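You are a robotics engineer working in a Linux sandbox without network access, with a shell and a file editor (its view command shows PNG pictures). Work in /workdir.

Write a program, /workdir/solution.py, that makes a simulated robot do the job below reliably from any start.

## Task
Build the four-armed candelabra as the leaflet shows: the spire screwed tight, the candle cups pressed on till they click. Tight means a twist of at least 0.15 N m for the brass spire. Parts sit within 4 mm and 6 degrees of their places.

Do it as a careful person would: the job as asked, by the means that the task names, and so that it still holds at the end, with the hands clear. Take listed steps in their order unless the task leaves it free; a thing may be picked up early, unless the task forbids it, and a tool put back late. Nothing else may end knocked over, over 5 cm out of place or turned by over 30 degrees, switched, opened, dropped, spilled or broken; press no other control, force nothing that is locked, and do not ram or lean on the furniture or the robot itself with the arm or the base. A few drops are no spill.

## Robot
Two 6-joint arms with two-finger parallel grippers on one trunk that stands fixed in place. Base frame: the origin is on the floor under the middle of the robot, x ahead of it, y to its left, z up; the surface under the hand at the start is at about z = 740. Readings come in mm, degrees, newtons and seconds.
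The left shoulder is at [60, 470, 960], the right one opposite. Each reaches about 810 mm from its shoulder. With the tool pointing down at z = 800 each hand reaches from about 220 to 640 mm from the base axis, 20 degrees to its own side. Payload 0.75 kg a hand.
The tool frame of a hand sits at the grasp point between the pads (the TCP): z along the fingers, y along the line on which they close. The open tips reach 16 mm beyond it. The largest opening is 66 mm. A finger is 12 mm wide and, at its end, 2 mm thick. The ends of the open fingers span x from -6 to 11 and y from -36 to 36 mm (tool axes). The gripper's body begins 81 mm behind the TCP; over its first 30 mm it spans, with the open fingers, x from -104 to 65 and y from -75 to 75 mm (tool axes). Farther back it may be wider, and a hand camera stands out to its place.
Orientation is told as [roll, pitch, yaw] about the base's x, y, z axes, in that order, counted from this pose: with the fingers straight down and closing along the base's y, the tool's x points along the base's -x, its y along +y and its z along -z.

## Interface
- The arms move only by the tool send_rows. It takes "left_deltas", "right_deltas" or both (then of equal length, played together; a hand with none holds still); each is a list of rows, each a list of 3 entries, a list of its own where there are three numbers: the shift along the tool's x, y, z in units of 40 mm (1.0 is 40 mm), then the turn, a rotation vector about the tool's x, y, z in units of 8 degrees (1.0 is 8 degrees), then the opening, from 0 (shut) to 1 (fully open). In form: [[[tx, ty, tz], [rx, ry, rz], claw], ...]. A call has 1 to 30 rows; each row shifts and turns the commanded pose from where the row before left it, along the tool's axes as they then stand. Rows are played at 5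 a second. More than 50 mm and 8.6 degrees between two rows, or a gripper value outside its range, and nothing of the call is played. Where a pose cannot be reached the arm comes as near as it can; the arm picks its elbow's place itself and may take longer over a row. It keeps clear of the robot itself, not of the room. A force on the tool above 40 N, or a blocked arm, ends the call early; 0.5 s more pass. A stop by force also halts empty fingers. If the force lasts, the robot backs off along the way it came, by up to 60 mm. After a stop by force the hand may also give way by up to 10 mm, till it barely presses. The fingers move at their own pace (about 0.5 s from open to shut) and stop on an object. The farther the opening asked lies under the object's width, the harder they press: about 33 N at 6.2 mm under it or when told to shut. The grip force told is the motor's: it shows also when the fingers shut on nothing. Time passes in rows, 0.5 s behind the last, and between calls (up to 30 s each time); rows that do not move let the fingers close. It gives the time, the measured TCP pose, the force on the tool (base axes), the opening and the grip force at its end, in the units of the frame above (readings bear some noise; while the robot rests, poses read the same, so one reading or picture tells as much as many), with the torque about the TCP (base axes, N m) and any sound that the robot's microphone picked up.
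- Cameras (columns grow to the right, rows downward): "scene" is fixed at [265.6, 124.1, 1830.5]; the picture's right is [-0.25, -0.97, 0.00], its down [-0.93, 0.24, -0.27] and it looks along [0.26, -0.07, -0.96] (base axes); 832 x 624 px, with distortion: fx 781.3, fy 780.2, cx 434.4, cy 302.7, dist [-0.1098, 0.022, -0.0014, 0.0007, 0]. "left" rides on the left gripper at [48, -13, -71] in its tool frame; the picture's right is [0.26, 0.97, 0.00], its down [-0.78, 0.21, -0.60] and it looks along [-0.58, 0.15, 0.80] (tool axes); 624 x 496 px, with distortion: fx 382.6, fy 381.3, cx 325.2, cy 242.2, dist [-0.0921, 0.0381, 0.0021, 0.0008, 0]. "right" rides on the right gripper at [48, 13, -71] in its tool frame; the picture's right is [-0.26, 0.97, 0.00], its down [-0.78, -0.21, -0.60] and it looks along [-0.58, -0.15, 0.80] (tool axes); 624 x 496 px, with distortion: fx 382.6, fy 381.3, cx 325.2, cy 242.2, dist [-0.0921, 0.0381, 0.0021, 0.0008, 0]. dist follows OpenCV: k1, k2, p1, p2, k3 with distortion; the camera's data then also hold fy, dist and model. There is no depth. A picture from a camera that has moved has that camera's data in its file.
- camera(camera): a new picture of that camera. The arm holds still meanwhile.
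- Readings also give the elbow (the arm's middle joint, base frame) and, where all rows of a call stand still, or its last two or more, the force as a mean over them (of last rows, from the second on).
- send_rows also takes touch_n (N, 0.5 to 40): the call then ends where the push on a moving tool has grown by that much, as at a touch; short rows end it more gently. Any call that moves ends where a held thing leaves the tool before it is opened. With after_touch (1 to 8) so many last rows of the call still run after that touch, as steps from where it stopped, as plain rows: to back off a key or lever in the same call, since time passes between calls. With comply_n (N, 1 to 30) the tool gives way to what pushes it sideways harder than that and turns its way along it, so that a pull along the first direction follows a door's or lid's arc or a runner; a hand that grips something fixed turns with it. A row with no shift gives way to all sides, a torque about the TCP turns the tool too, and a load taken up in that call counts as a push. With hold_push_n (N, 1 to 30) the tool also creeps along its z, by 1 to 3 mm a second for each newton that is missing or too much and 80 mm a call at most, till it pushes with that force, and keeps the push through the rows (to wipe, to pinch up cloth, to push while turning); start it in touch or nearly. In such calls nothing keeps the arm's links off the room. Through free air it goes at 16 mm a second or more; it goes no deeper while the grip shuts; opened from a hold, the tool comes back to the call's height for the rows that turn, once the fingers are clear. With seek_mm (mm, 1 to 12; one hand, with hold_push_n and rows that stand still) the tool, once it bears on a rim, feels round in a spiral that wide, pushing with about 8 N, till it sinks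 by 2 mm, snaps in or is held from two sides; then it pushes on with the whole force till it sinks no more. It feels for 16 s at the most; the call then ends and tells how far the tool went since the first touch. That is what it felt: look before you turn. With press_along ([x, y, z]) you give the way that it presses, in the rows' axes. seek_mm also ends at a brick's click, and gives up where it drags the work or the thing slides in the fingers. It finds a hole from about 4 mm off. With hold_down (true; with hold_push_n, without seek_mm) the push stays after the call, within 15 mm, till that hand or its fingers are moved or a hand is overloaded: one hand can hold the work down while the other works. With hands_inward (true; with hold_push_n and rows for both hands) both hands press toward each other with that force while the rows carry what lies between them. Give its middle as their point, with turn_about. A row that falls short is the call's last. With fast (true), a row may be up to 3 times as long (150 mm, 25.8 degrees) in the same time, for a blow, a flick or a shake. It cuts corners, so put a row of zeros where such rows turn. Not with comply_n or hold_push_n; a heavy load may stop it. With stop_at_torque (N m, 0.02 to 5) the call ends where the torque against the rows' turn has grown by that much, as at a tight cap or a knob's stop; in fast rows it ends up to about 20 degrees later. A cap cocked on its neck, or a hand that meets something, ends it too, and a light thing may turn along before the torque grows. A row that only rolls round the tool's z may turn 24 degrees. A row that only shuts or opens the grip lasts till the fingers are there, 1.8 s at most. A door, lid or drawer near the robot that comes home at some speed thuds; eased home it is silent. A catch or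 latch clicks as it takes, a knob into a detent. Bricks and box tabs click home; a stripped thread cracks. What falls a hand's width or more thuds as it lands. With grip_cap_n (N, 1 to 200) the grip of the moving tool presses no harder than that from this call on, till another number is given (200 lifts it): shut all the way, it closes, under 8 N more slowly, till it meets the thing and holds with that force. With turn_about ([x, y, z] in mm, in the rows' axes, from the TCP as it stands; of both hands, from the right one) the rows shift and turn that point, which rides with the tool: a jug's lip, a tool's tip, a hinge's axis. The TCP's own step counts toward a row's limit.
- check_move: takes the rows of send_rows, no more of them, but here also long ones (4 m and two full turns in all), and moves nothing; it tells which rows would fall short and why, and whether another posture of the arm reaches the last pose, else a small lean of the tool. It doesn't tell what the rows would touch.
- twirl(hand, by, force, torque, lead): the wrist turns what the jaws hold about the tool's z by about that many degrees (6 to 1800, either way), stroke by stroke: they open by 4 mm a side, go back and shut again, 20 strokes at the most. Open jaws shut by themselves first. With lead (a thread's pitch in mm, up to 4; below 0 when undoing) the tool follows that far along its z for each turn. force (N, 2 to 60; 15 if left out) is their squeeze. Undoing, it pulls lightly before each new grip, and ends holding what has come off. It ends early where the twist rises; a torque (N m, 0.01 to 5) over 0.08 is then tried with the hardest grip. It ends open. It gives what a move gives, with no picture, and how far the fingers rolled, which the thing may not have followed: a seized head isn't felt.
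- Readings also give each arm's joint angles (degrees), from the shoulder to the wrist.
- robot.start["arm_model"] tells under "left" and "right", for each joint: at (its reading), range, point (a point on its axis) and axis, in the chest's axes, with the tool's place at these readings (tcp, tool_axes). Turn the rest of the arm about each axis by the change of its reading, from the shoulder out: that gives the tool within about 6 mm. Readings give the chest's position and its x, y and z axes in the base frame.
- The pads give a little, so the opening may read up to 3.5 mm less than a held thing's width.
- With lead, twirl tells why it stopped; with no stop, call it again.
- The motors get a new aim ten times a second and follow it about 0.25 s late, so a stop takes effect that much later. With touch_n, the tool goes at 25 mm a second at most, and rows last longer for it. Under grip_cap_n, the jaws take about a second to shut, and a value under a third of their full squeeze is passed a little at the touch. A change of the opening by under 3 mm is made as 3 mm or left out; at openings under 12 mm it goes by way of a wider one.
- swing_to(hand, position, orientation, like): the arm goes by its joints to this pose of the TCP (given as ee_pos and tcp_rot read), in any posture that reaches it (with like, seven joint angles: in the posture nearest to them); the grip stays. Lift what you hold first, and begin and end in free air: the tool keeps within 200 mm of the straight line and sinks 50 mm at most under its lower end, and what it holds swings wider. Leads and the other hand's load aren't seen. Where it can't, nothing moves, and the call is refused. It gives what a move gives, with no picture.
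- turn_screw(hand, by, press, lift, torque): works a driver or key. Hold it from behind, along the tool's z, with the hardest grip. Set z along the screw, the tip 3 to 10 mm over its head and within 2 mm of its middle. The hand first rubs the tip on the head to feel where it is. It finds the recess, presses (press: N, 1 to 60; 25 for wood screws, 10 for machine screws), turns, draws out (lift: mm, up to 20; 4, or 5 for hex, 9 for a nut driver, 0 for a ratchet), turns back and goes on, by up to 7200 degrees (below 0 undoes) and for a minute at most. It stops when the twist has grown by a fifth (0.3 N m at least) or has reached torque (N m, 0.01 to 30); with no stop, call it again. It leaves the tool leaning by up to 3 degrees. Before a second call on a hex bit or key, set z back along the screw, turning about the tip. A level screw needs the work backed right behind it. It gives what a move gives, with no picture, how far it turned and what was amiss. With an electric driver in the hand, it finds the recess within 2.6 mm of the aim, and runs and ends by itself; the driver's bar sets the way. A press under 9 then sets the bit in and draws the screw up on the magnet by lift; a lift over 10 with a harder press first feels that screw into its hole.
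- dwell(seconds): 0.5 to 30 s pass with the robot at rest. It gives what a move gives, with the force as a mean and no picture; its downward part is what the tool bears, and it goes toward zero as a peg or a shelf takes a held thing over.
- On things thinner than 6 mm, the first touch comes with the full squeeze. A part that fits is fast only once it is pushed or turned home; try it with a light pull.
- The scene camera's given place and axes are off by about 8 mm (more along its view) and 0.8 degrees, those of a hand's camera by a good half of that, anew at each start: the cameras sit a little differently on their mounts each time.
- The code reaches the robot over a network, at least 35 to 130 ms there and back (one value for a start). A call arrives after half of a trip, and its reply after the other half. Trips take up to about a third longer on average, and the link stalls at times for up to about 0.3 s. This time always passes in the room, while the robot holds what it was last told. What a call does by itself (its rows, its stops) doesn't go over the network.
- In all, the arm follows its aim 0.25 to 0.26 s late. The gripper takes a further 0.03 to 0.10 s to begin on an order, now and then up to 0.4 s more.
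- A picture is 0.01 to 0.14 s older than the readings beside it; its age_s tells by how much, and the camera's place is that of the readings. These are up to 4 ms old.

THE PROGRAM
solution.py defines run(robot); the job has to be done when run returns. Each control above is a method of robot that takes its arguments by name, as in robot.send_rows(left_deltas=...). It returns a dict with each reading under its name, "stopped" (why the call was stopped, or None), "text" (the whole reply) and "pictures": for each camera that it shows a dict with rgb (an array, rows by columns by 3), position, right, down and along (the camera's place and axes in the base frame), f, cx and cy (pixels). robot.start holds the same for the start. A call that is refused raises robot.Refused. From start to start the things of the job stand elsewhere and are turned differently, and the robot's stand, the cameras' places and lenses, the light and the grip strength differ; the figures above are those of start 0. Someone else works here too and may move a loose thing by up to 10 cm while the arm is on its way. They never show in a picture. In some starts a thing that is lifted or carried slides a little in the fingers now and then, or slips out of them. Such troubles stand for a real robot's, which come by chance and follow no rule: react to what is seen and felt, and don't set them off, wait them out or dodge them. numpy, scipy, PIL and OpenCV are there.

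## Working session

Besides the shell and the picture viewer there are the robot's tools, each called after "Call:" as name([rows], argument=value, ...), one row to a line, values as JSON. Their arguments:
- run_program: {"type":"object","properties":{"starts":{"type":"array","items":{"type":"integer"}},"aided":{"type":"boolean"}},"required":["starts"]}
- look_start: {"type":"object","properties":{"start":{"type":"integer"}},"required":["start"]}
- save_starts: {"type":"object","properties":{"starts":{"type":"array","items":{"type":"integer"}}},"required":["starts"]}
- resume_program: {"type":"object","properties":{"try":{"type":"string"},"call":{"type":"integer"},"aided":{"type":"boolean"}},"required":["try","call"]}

Start 0 reads:
time_s: 0.0
left_ee_pos: [325.7, 137.9, 1028.9]
left_tcp_rot: [1.0, 0.8, -0.2]
left_wrist_force: [0.4, 0.4, -0.1]
left_ft_torque: [-0.03, -0.04, -0.01]
left_finger_gap: 65.9
left_grip_force: 0.1
left_joint angles: [51.3, 13.9, 0.0, 77.7, 0.0, 89.8, 51.1]
left_elbow: [141.0, 368.9, 1237.0]
right_ee_pos: [260.9, -125.3, 1093.6]
right_tcp_rot: [-1.0, 0.6, 0.2]
right_wrist_force: [-0.2, -1.0, 0.1]
right_ft_torque: [-0.02, 0.0, 0.0]
right_finger_gap: 65.9
right_grip_force: 0.1
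right_joint angles: [59.7, 9.2, 0.0, 71.9, 0.0, 100.1, 59.5]
right_elbow: [113.9, -377.9, 1247.1]
chest position: [-0.1, 0.1, 959.9]
chest axes: [[1.0, -0.0002, 0.0], [0.0002, 1.0, 0.0], [0.0, 0.0, 1.0]]
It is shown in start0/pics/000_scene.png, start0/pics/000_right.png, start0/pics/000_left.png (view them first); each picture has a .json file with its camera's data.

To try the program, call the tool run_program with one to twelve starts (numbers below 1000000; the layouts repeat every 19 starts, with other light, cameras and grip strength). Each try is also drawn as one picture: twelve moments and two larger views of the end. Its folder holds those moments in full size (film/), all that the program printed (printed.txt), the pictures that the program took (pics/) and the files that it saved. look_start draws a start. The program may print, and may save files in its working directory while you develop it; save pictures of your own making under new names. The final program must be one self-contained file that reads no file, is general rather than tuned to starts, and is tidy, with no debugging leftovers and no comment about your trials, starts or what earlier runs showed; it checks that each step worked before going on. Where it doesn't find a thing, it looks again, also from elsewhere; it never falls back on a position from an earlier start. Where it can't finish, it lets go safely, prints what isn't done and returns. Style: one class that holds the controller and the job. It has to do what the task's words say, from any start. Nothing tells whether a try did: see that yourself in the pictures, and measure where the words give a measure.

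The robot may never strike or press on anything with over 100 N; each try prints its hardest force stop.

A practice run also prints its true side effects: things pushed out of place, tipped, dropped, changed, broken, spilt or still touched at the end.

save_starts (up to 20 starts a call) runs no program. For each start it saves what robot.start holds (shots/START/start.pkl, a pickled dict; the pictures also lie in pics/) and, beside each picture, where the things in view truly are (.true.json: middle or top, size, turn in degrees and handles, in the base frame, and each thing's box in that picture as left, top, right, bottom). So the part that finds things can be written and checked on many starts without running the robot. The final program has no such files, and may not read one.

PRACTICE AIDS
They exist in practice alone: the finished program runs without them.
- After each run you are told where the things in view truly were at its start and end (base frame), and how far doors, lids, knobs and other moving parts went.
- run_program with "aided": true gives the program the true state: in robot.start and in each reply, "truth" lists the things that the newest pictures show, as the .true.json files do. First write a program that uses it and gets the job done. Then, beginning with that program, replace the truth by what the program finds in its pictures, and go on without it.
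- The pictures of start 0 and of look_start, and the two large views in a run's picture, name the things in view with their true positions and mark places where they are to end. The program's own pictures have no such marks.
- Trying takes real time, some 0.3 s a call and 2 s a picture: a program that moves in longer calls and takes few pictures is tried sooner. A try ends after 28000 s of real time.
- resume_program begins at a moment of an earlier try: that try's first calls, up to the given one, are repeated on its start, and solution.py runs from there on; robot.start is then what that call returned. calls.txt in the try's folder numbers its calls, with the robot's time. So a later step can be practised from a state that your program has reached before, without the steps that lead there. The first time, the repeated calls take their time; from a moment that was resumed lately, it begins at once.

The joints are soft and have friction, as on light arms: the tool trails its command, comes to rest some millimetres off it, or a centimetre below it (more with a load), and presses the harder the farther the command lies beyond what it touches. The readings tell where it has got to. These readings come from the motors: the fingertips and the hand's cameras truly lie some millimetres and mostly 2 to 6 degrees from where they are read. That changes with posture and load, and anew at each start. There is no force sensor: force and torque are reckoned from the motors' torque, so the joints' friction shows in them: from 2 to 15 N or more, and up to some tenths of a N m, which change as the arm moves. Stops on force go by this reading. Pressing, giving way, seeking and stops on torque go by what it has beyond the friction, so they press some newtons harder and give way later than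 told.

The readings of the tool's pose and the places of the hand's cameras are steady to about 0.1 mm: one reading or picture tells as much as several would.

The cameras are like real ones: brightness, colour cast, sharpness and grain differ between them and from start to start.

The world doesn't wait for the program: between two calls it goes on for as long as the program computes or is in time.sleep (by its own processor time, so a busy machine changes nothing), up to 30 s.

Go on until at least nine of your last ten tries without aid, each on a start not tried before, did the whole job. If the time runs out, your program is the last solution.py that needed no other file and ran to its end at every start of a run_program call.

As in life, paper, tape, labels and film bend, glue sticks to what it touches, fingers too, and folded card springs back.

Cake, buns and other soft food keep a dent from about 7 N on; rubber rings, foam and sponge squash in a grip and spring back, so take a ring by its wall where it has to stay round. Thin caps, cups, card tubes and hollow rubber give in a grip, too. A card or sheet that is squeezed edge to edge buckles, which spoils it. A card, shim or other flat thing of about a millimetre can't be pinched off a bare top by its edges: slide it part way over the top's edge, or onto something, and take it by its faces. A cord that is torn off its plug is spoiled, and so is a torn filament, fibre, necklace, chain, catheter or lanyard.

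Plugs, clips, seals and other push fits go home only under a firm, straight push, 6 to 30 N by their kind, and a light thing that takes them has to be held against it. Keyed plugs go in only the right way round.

```bash
cd /workdir; ls -laR . | head -50; cat start0/pics/*.json; nproc; free -g; python3 -V; pip list 2>/dev/null
```

```text
.:
total 16
drwxr-xr-x  4 agent agent 4096 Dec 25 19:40 .
drwxr-xr-x 22 root  root  4096 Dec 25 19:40 ..
drwxr-xr-x  2 agent agent 4096 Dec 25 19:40 pics
drwxr-xr-x  3 agent agent 4096 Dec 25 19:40 start0

./pics:
total 8
drwxr-xr-x 2 agent agent 4096 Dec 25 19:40 .
drwxr-xr-x 4 agent agent 4096 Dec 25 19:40 ..

./start0:
total 12
drwxr-xr-x 3 agent agent 4096 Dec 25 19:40 .
drwxr-xr-x 4 agent agent 4096 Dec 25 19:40 ..
drwxr-xr-x 2 agent agent 4096 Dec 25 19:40 pics

./start0/pics:
total 1484
drwxr-xr-x 2 agent agent   4096 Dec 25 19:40 .
drwxr-xr-x 3 agent agent   4096 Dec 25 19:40 ..
-rw-r--r-- 1 agent agent    274 Jan  1  1970 000_left.json
-rw-r--r-- 1 agent agent 396568 Jan  1  1970 000_left.png
-rw-r--r-- 1 agent agent    275 Jan  1  1970 000_right.json
-rw-r--r-- 1 agent agent 413610 Jan  1  1970 000_right.png
-rw-r--r-- 1 agent agent    274 Jan  1  1970 000_scene.json
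-rw-r--r-- 1 agent agent 684834 Jan  1  1970 000_scene.png
{"position": [278.3, 124.2, 1100.3], "right": [-0.2544, 0.9669, 0.0213], "down": [0.7852, 0.1937, 0.5882], "along": [0.5645, 0.1664, -0.8085], "f": 382.6, "cx": 325.2, "cy": 242.2, "fy": 381.3, "dist": [-0.0921, 0.0381, 0.0021, 0.0008, 0], "model": "radial", "age_s": 0.051}{"position": [213.7, -111.7, 1163.9], "right": [0.2503, 0.968, -0.0195], "down": [0.7838, -0.1907, 0.591], "along": [0.5684, -0.1632, -0.8063], "f": 382.6, "cx": 325.2, "cy": 242.2, "fy": 381.3, "dist": [-0.0921, 0.0381, 0.0021, 0.0008, 0], "model": "radial", "age_s": 0.027}{"position": [265.6, 124.1, 1830.5], "right": [-0.2537, -0.9673, 0.0], "down": [-0.9325, 0.2446, -0.2658], "along": [0.2571, -0.0674, -0.964], "f": 781.3, "cx": 434.4, "cy": 302.7, "fy": 780.2, "dist": [-0.1098, 0.022, -0.0014, 0.0007, 0], "model": "radial", "age_s": 0.053}2
               total        used        free      shared  buff/cache   available
Mem:               3           0           3           0           0           3
Swap:              0           0           0
Python 3.13.15
```

View /workdir/start0/pics/000_scene.png

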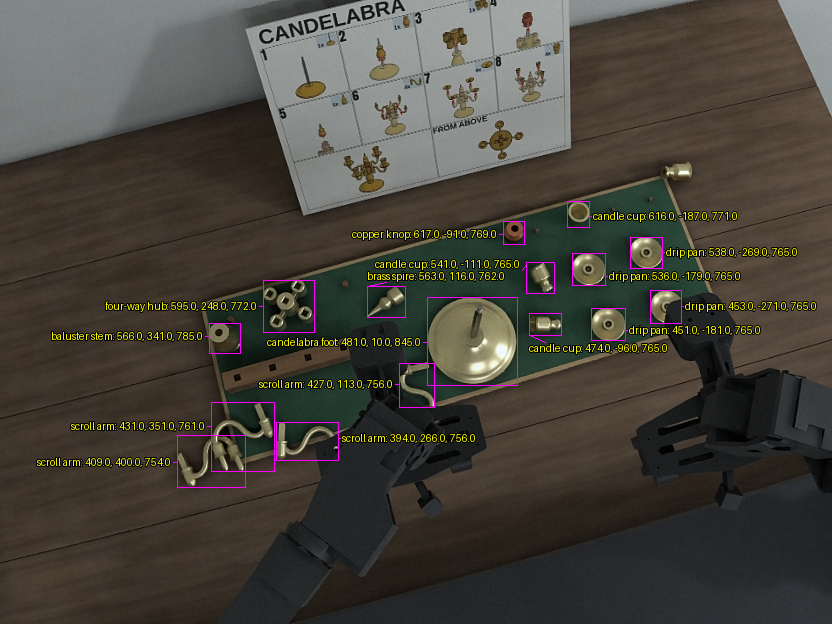

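View /workdir/start0/pics/000_right.png

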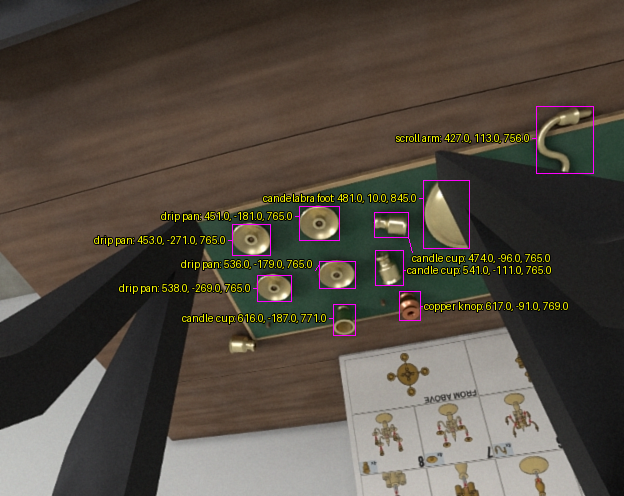

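View /workdir/start0/pics/000_left.png

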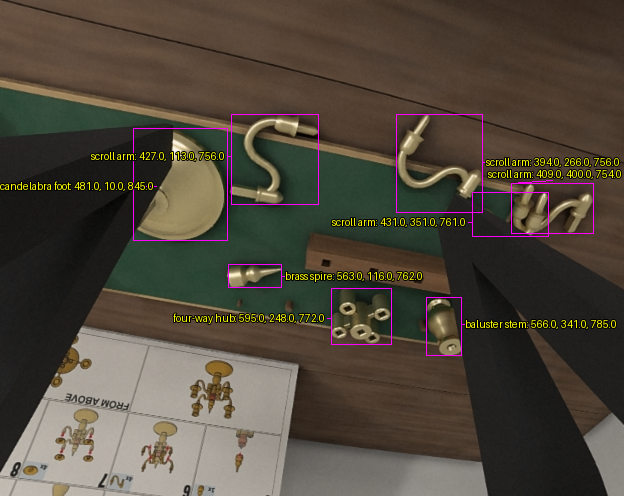

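Call:
save_starts(starts=[0,1,2,3,4,5,6,7,8,9,10,11,12,13,14,15,16,17,18])

```text
shots/0: start.pkl, pics/000_scene.true.json, pics/000_right.true.json, pics/000_left.true.json
shots/1: start.pkl, pics/000_scene.true.json, pics/000_right.true.json, pics/000_left.true.json
shots/2: start.pkl, pics/000_scene.true.json, pics/000_right.true.json, pics/000_left.true.json
shots/3: start.pkl, pics/000_scene.true.json, pics/000_right.true.json, pics/000_left.true.json
shots/4: start.pkl, pics/000_scene.true.json, pics/000_right.true.json, pics/000_left.true.json
shots/5: start.pkl, pics/000_scene.true.json, pics/000_right.true.json, pics/000_left.true.json
shots/6: start.pkl, pics/000_scene.true.json, pics/000_right.true.json, pics/000_left.true.json
shots/7: start.pkl, pics/000_scene.true.json, pics/000_right.true.json, pics/000_left.true.json
shots/8: start.pkl, pics/000_scene.true.json, pics/000_right.true.json, pics/000_left.true.json
shots/9: start.pkl, pics/000_scene.true.json, pics/000_right.true.json, pics/000_left.true.json
shots/10: start.pkl, pics/000_scene.true.json, pics/000_right.true.json, pics/000_left.true.json
shots/11: start.pkl, pics/000_scene.true.json, pics/000_right.true.json, pics/000_left.true.json
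shots/12: start.pkl, pics/000_scene.true.json, pics/000_right.true.json, pics/000_left.true.json
shots/13: start.pkl, pics/000_scene.true.json, pics/000_right.true.json, pics/000_left.true.json
shots/14: start.pkl, pics/000_scene.true.json, pics/000_right.true.json, pics/000_left.true.json
shots/15: start.pkl, pics/000_scene.true.json, pics/000_right.true.json, pics/000_left.true.json
shots/16: start.pkl, pics/000_scene.true.json, pics/000_right.true.json, pics/000_left.true.json
shots/17: start.pkl, pics/000_scene.true.json, pics/000_right.true.json, pics/000_left.true.json
shots/18: start.pkl, pics/000_scene.true.json, pics/000_right.true.json, pics/000_left.true.json
```

Call:
look_start(start=1)

```text
time_s: 0.0
left_ee_pos: [270.4, 102.7, 1068.8]
left_tcp_rot: [1.2, 0.7, -0.3]
left_wrist_force: [-0.2, 0.7, -0.4]
left_ft_torque: [-0.04, -0.07, 0.02]
left_finger_gap: 66.0
left_grip_force: 0.1
left_joint angles: [60.2, 13.8, 0.0, 70.1, 0.0, 97.4, 59.9]
left_elbow: [125.1, 357.9, 1237.2]
right_ee_pos: [314.0, -161.8, 1029.9]
right_tcp_rot: [-0.9, 0.7, 0.2]
right_wrist_force: [0.0, 0.2, 0.2]
right_ft_torque: [-0.01, -0.01, -0.02]
right_finger_gap: 66.0
right_grip_force: 0.0
right_joint angles: [50.5, 8.6, 0.0, 84.8, 0.0, 87.8, 50.3]
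right_elbow: [126.1, -389.8, 1248.2]
chest position: [0.2, -0.0, 960.0]
chest axes: [[1.0, -0.0002, 0.0], [0.0002, 1.0, 0.0], [0.0, 0.0, 1.0]]
pictures: runs/002_start1/pics/000_scene.png, runs/002_start1/pics/000_right.png, runs/002_start1/pics/000_left.png
```

```bash
cd /workdir; ls -R shots/0 runs; cat shots/0/pics/000_scene.true.json; python3 -c "
import pickle
s=pickle.load(open('shots/0/start.pkl','rb'))
for k,v in s.items():
    if k=='pictures':
        for c,p in v.items(): print(c,{a:(b if a!='rgb' else b.shape) for a,b in p.items()})
    else: print(k,v)
"; python3 -c "
import numpy,scipy,cv2,PIL; print(numpy.__version__,scipy.__version__,cv2.__version__,PIL.__version__)"; python3 -c "help('modules')" 2>/dev/null | head -100; which gcc g++ cc clang
```

```text
runs:
002_start1

runs/002_start1:
pics

runs/002_start1/pics:
000_left.json
000_left.png
000_right.json
000_right.png
000_scene.json
000_scene.png

shots/0:
pics
start.pkl

shots/0/pics:
000_left.json
000_left.png
000_left.true.json
000_right.json
000_right.png
000_right.true.json
000_scene.json
000_scene.png
000_scene.true.json
{"time_s": 0.0, "things": [{"name": "candelabra foot", "centre": [481.0, 10.0, 845.0], "size": [126.0, 126.0, 185.0], "yaw": -88.0, "tilt": 0, "foot_top_z": [752.0, 937.0], "box": [427, 297, 517, 385]}, {"name": "baluster stem", "centre": [566.0, 341.0, 785.0], "size": [38.0, 38.0, 66.0], "yaw": -148.0, "tilt": 0, "foot_top_z": [752.0, 818.0], "box": [209, 323, 240, 353]}, {"name": "four-way hub", "centre": [595.0, 248.0, 772.0], "size": [77.0, 77.0, 40.0], "yaw": -43.0, "tilt": 0, "foot_top_z": [752.0, 792.0], "box": [263, 280, 314, 332]}, {"name": "copper knop", "centre": [617.0, -91.0, 769.0], "size": [29.0, 29.0, 34.0], "yaw": 166.0, "tilt": 0, "foot_top_z": [752.0, 786.0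], "box": [503, 221, 524, 244]}, {"name": "scroll arm", "centre": [409.0, 400.0, 754.0], "size": [90.0, 19.0, 68.0], "yaw": -75.0, "tilt": 82, "foot_top_z": [734.0, 775.0], "box": [177, 435, 245, 487]}, {"name": "drip pan", "centre": [451.0, -181.0, 765.0], "size": [48.0, 48.0, 10.0], "yaw": -88.0, "tilt": 0, "foot_top_z": [760.0, 770.0], "box": [591, 308, 625, 340]}, {"name": "scroll arm", "centre": [427.0, 113.0, 756.0], "size": [90.0, 19.0, 68.0], "yaw": 178.0, "tilt": 98, "foot_top_z": [736.0, 775.0], "box": [399, 363, 434, 407]}, {"name": "drip pan", "centre": [453.0, -271.0, 765.0], "size": [48.0, 48.0, 10.0], "yaw": -88.0, "tilt": 0, "foot_top_z": [760.0, 770.0], "box": [650, 290, 681, 323]}, {"name": "scroll arm", "centre": [431.0, 351.0, 761.0], "size": [90.0, 19.0, 68.0], "yaw": 100.0, "tilt": 93, "foot_top_z": [748.0, 773.0], "box": [211, 402, 274, 471]}, {"name": "drip pan", "centre": [536.0, -179.0, 765.0], "size": [48.0, 48.0, 10.0], "yaw": -88.0, "tilt": 0, "foot_top_z": [760.0, 770.0], "box": [572, 253, 605, 285]}, {"name": "scroll arm", "centre": [394.0, 266.0, 756.0], "size": [90.0, 19.0, 68.0], "yaw": -106.0, "tilt": 103, "foot_top_z": [734.0, 778.0], "box": [276, 422, 338, 460]}, {"name": "drip pan", "centre": [538.0, -269.0, 765.0], "size": [48.0, 48.0, 10.0], "yaw": -88.0, "tilt": 0, "foot_top_z": [760.0, 770.0], "box": [630, 237, 662, 268]}, {"name": "brass spire", "centre": [563.0, 116.0, 762.0], "size": [24.0, 24.0, 58.0], "yaw": 52.0, "tilt": 97, "foot_top_z": [744.0, 779.0], "box": [367, 286, 405, 317]}, {"name": "candle cup", "centre": [541.0, -111.0, 765.0], "size": [31.0, 31.0, 38.0], "yaw": -99.0, "tilt": 78, "foot_top_z": [740.0, 789.0], "box": [526, 262, 554, 293]}, {"name": "candle cup", "centre": [616.0, -187.0, 771.0], "size": [31.0, 31.0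, 38.0], "yaw": -88.0, "tilt": 0, "foot_top_z": [752.0, 790.0], "box": [567, 201, 589, 227]}, {"name": "candle cup", "centre": [474.0, -96.0, 765.0], "size": [31.0, 31.0, 38.0], "yaw": -173.0, "tilt": 78, "foot_top_z": [740.0, 789.0], "box": [529, 313, 561, 335]}]}stopped None
text time_s: 0.0
left_ee_pos: [325.7, 137.9, 1028.9]
left_tcp_rot: [1.0, 0.8, -0.2]
left_wrist_force: [0.4, 0.4, -0.1]
left_ft_torque: [-0.03, -0.04, -0.01]
left_finger_gap: 65.9
left_grip_force: 0.1
left_joint angles: [51.3, 13.9, 0.0, 77.7, 0.0, 89.8, 51.1]
left_elbow: [141.0, 368.9, 1237.0]
right_ee_pos: [260.9, -125.3, 1093.6]
right_tcp_rot: [-1.0, 0.6, 0.2]
right_wrist_force: [-0.2, -1.0, 0.1]
right_ft_torque: [-0.02, 0.0, 0.0]
right_finger_gap: 65.9
right_grip_force: 0.1
right_joint angles: [59.7, 9.2, 0.0, 71.9, 0.0, 100.1, 59.5]
right_elbow: [113.9, -377.9, 1247.1]
chest position: [-0.1, 0.1, 959.9]
chest axes: [[1.0, -0.0002, 0.0], [0.0002, 1.0, 0.0], [0.0, 0.0, 1.0]]
time_s 0.0
left_ee_pos [325.7, 137.9, 1028.9]
left_tcp_rot [1.0, 0.8, -0.2]
left_wrist_force [0.4, 0.4, -0.1]
left_ft_torque [-0.03, -0.04, -0.01]
left_finger_gap 65.9
left_grip_force 0.1
left_joint angles [51.3, 13.9, 0.0, 77.7, 0.0, 89.8, 51.1]
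left_elbow [141.0, 368.9, 1237.0]
right_ee_pos [260.9, -125.3, 1093.6]
right_tcp_rot [-1.0, 0.6, 0.2]
right_wrist_force [-0.2, -1.0, 0.1]
right_ft_torque [-0.02, 0.0, 0.0]
right_finger_gap 65.9
right_grip_force 0.1
right_joint angles [59.7, 9.2, 0.0, 71.9, 0.0, 100.1, 59.5]
right_elbow [113.9, -377.9, 1247.1]
chest position [-0.1, 0.1, 959.9]
chest axes [[1.0, -0.0002, 0.0], [0.0002, 1.0, 0.0], [0.0, 0.0, 1.0]]
scene {'position': array([ 265.6,  124.1, 1830.5]), 'right': array([-0.2537, -0.9673,  0.    ]), 'down': array([-0.9325,  0.2446, -0.2658]), 'along': array([ 0.2571, -0.0674, -0.964 ]), 'f': 781.3, 'cx': 434.4, 'cy': 302.7, 'fy': 780.2, 'dist': array([-0.1098,  0.022 , -0.0014,  0.0007,  0.    ]), 'model': 'radial', 'age_s': 0.053, 'rgb': (624, 832, 3)}
right {'position': array([ 213.7, -111.7, 1163.9]), 'right': array([ 0.2503,  0.968 , -0.0195]), 'down': array([ 0.7838, -0.1907,  0.591 ]), 'along': array([ 0.5684, -0.1632, -0.8063]), 'f': 382.6, 'cx': 325.2, 'cy': 242.2, 'fy': 381.3, 'dist': array([-0.0921,  0.0381,  0.0021,  0.0008,  0.    ]), 'model': 'radial', 'age_s': 0.027, 'rgb': (496, 624, 3)}
left {'position': array([ 278.3,  124.2, 1100.3]), 'right': array([-0.2544,  0.9669,  0.0213]), 'down': array([0.7852, 0.1937, 0.5882]), 'along': array([ 0.5645,  0.1664, -0.8085]), 'f': 382.6, 'cx': 325.2, 'cy': 242.2, 'fy': 381.3, 'dist': array([-0.0921,  0.0381,  0.0021,  0.0008,  0.    ]), 'model': 'radial', 'age_s': 0.051, 'rgb': (496, 624, 3)}
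arm_model {'left': {'at': [51.34, 13.89, 0.0, 77.71, 0.01, 89.76, 51.14], 'range': [[-175.0, 175.0], [-104.0, 70.0], [0.0, 0.0], [2.0, 178.0], [-175.0, 175.0], [-105.0, 126.0], [-175.0, 175.0]], 'point': [[60.0, 470.0, -48.0], [60.0, 470.0, 0.0], [60.0, 470.0, 0.0], [141.1, 368.6, 276.9], [266.0, 212.5, 271.4], [328.4, 134.5, 268.6], [326.9, 136.4, 163.9]], 'axis': [[0.0, 0.0, -1.0], [0.7809, 0.6247, 0.0], [0.0, 0.0, 0.0], [0.7809, 0.6247, 0.0], [-0.6245, 0.7805, 0.0279], [0.7808, 0.6247, -0.0003], [0.015, -0.0183, 0.9997]], 'slides': [False, False, False, False, False, False, False], 'tcp': [325.5, 138.1, 68.9], 'tool_axes': [[-0.9999, 0.0025, 0.0142], [0.0028, 0.9998, 0.0183], [-0.0142, 0.0183, -0.9997]]}, 'right': {'at': [59.75, 9.2, 0.0, 71.88, 0.05, 100.07, 59.46], 'range': [[-175.0, 175.0], [-104.0, 70.0], [0.0, 0.0], [2.0, 178.0], [-175.0, 175.0], [-105.0, 126.0], [-175.0, 175.0]], 'point': [[60.0, -470.0, -48.1], [60.0, -470.0, 0.0], [60.0, -470.0, 0.0], [113.8, -377.8, 286.6], [213.3, -207.1, 317.7], [263.1, -121.8, 333.2], [262.0, -123.6, 228.4]], 'axis': [[0.0, 0.0, 1.0], [-0.8638, 0.5038, 0.0], [0.0, 0.0, 0.0], [-0.8638, 0.5038, 0.0], [0.4977, 0.8534, 0.1551], [-0.8639, 0.5037, 0.0008], [-0.0108, -0.0168, -0.9998]], 'slides': [False, False, False, False, False, False, False], 'tcp': [261.0, -125.2, 133.5], 'tool_axes': [[-0.9999, -0.0042, 0.01], [-0.0044, 0.9999, -0.0168], [-0.01, -0.0168, -0.9998]]}}
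2.3.5 1.16.1 4.12.0 12.3.0

Please wait a moment while I gather a list of all available modules...

OpenGL              _stat               fcntl               readline
PIL                 _statistics         filecmp             reprlib
__future__          _string             fileinput           resource
__hello__           _strptime           fnmatch             rlcompleter
__phello__          _struct             fractions           robot_link
_abc                _suggestions        fsspec              runpy
_aix_support        _symtable           ftplib              sched
_android_support    _sysconfig          functools           scipy
_apple_support      _sysconfigdata__linux_x86_64-linux-gnu gc                  secrets
_ast                _testbuffer         genericpath         select
_asyncio            _testcapi           getopt              selectors
_bisect             _testclinic         getpass             shelve
_blake2             _testclinic_limited gettext             shlex
_bz2                _testexternalinspection glfw                shutil
_codecs             _testimportmultiple glob                signal
_codecs_cn          _testinternalcapi   graphlib            site
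_codecs_hk          _testlimitedcapi    grp                 smtplib
_codecs_iso2022     _testmultiphase     gzip                socket
_codecs_jp          _testsinglephase    hashlib             socketserver
_codecs_kr          _thread             heapq               sqlite3
_codecs_tw          _threading_local    hmac                sre_compile
_collections        _tokenize           html                sre_constants
_collections_abc    _tracemalloc        http                sre_parse
_colorize           _typing             idlelib             ssl
_compat_pickle      _uuid               imaplib             stat
_compression        _warnings           importlib           statistics
_contextvars        _weakref            importlib_resources string
_csv                _weakrefset         inspect             stringprep
_ctypes             _xxtestfuzz         io                  struct
_ctypes_test        _zoneinfo           ipaddress           subprocess
_curses             abc                 itertools           symtable
_curses_panel       absl                json                sys
_datetime           antigravity         keyword             sysconfig
_dbm                argparse            linecache           syslog
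_decimal            array               locale              tabnanny
_elementtree        ast                 logging             tarfile
_functools          asyncio             lzma                tempfile
_gdbm               atexit              mailbox             termios
_hashlib            base64              marshal             test
_heapq              bdb                 math                textwrap
_imp                binascii            mimetypes           this
_interpchannels     bisect              mmap                threading
_interpqueues       builtins            modulefinder        time
_interpreters       bz2                 mujoco              timeit
_io                 cProfile            multiprocessing     tkinter
_ios_support        calendar            netrc               token
_json               cmath               ntpath              tokenize
_locale             cmd                 nturl2path          tomllib
_lsprof             code                numbers             trace
_lzma               codecs              numpy               traceback
_markupbase         codeop              opcode              tracemalloc
_md5                collections         operator            tty
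_multibytecodec     colorsys            optparse            turtle
_multiprocessing    compileall          os                  turtledemo
_opcode             concurrent          pathlib             types
_opcode_metadata    configparser        pdb                 typing
_operator           contextlib          pickle              typing_extensions
_osx_support        contextvars         pickletools         unicodedata
_pickle             copy                pkgutil             unittest
_posixshmem         copyreg             platform            urllib
_posixsubprocess    csv                 plistlib            uuid
_py_abc             ctypes              poplib              venv
_pydatetime         curses              posix               warnings
_pydecimal          cv2                 posixpath           wave
_pyio               dataclasses         pprint              weakref
_pylong             datetime            profile             webbrowser
_pyrepl             dbm                 pstats              wsgiref
_queue              decimal             pty                 xml
_random             difflib             pwd                 xmlrpc
_sha1               dis                 py_compile          xxlimited
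_sha2               doctest             pyclbr              xxlimited_35
_sha3               email               pydoc               xxsubtype
_signal             encodings           pydoc_data          zipapp
_sitebuiltins       ensurepip           pyexpat             zipfile
_socket             enum                queue               zipimport
_sqlite3            errno               quopri              zipp
_sre                etils               random              zlib
_ssl                faulthandler        re                  zoneinfo

Enter any module name to get more help.  Or, type "modules spam" to search
for modules whose name or summary contain the string "spam".
which: no gcc in (/usr/local/sbin:/usr/local/bin:/usr/sbin:/usr/bin:/sbin:/bin)
which: no g++ in (/usr/local/sbin:/usr/local/bin:/usr/sbin:/usr/bin:/sbin:/bin)
which: no cc in (/usr/local/sbin:/usr/local/bin:/usr/sbin:/usr/bin:/sbin:/bin)
which: no clang in (/usr/local/sbin:/usr/local/bin:/usr/sbin:/usr/bin:/sbin:/bin)
```

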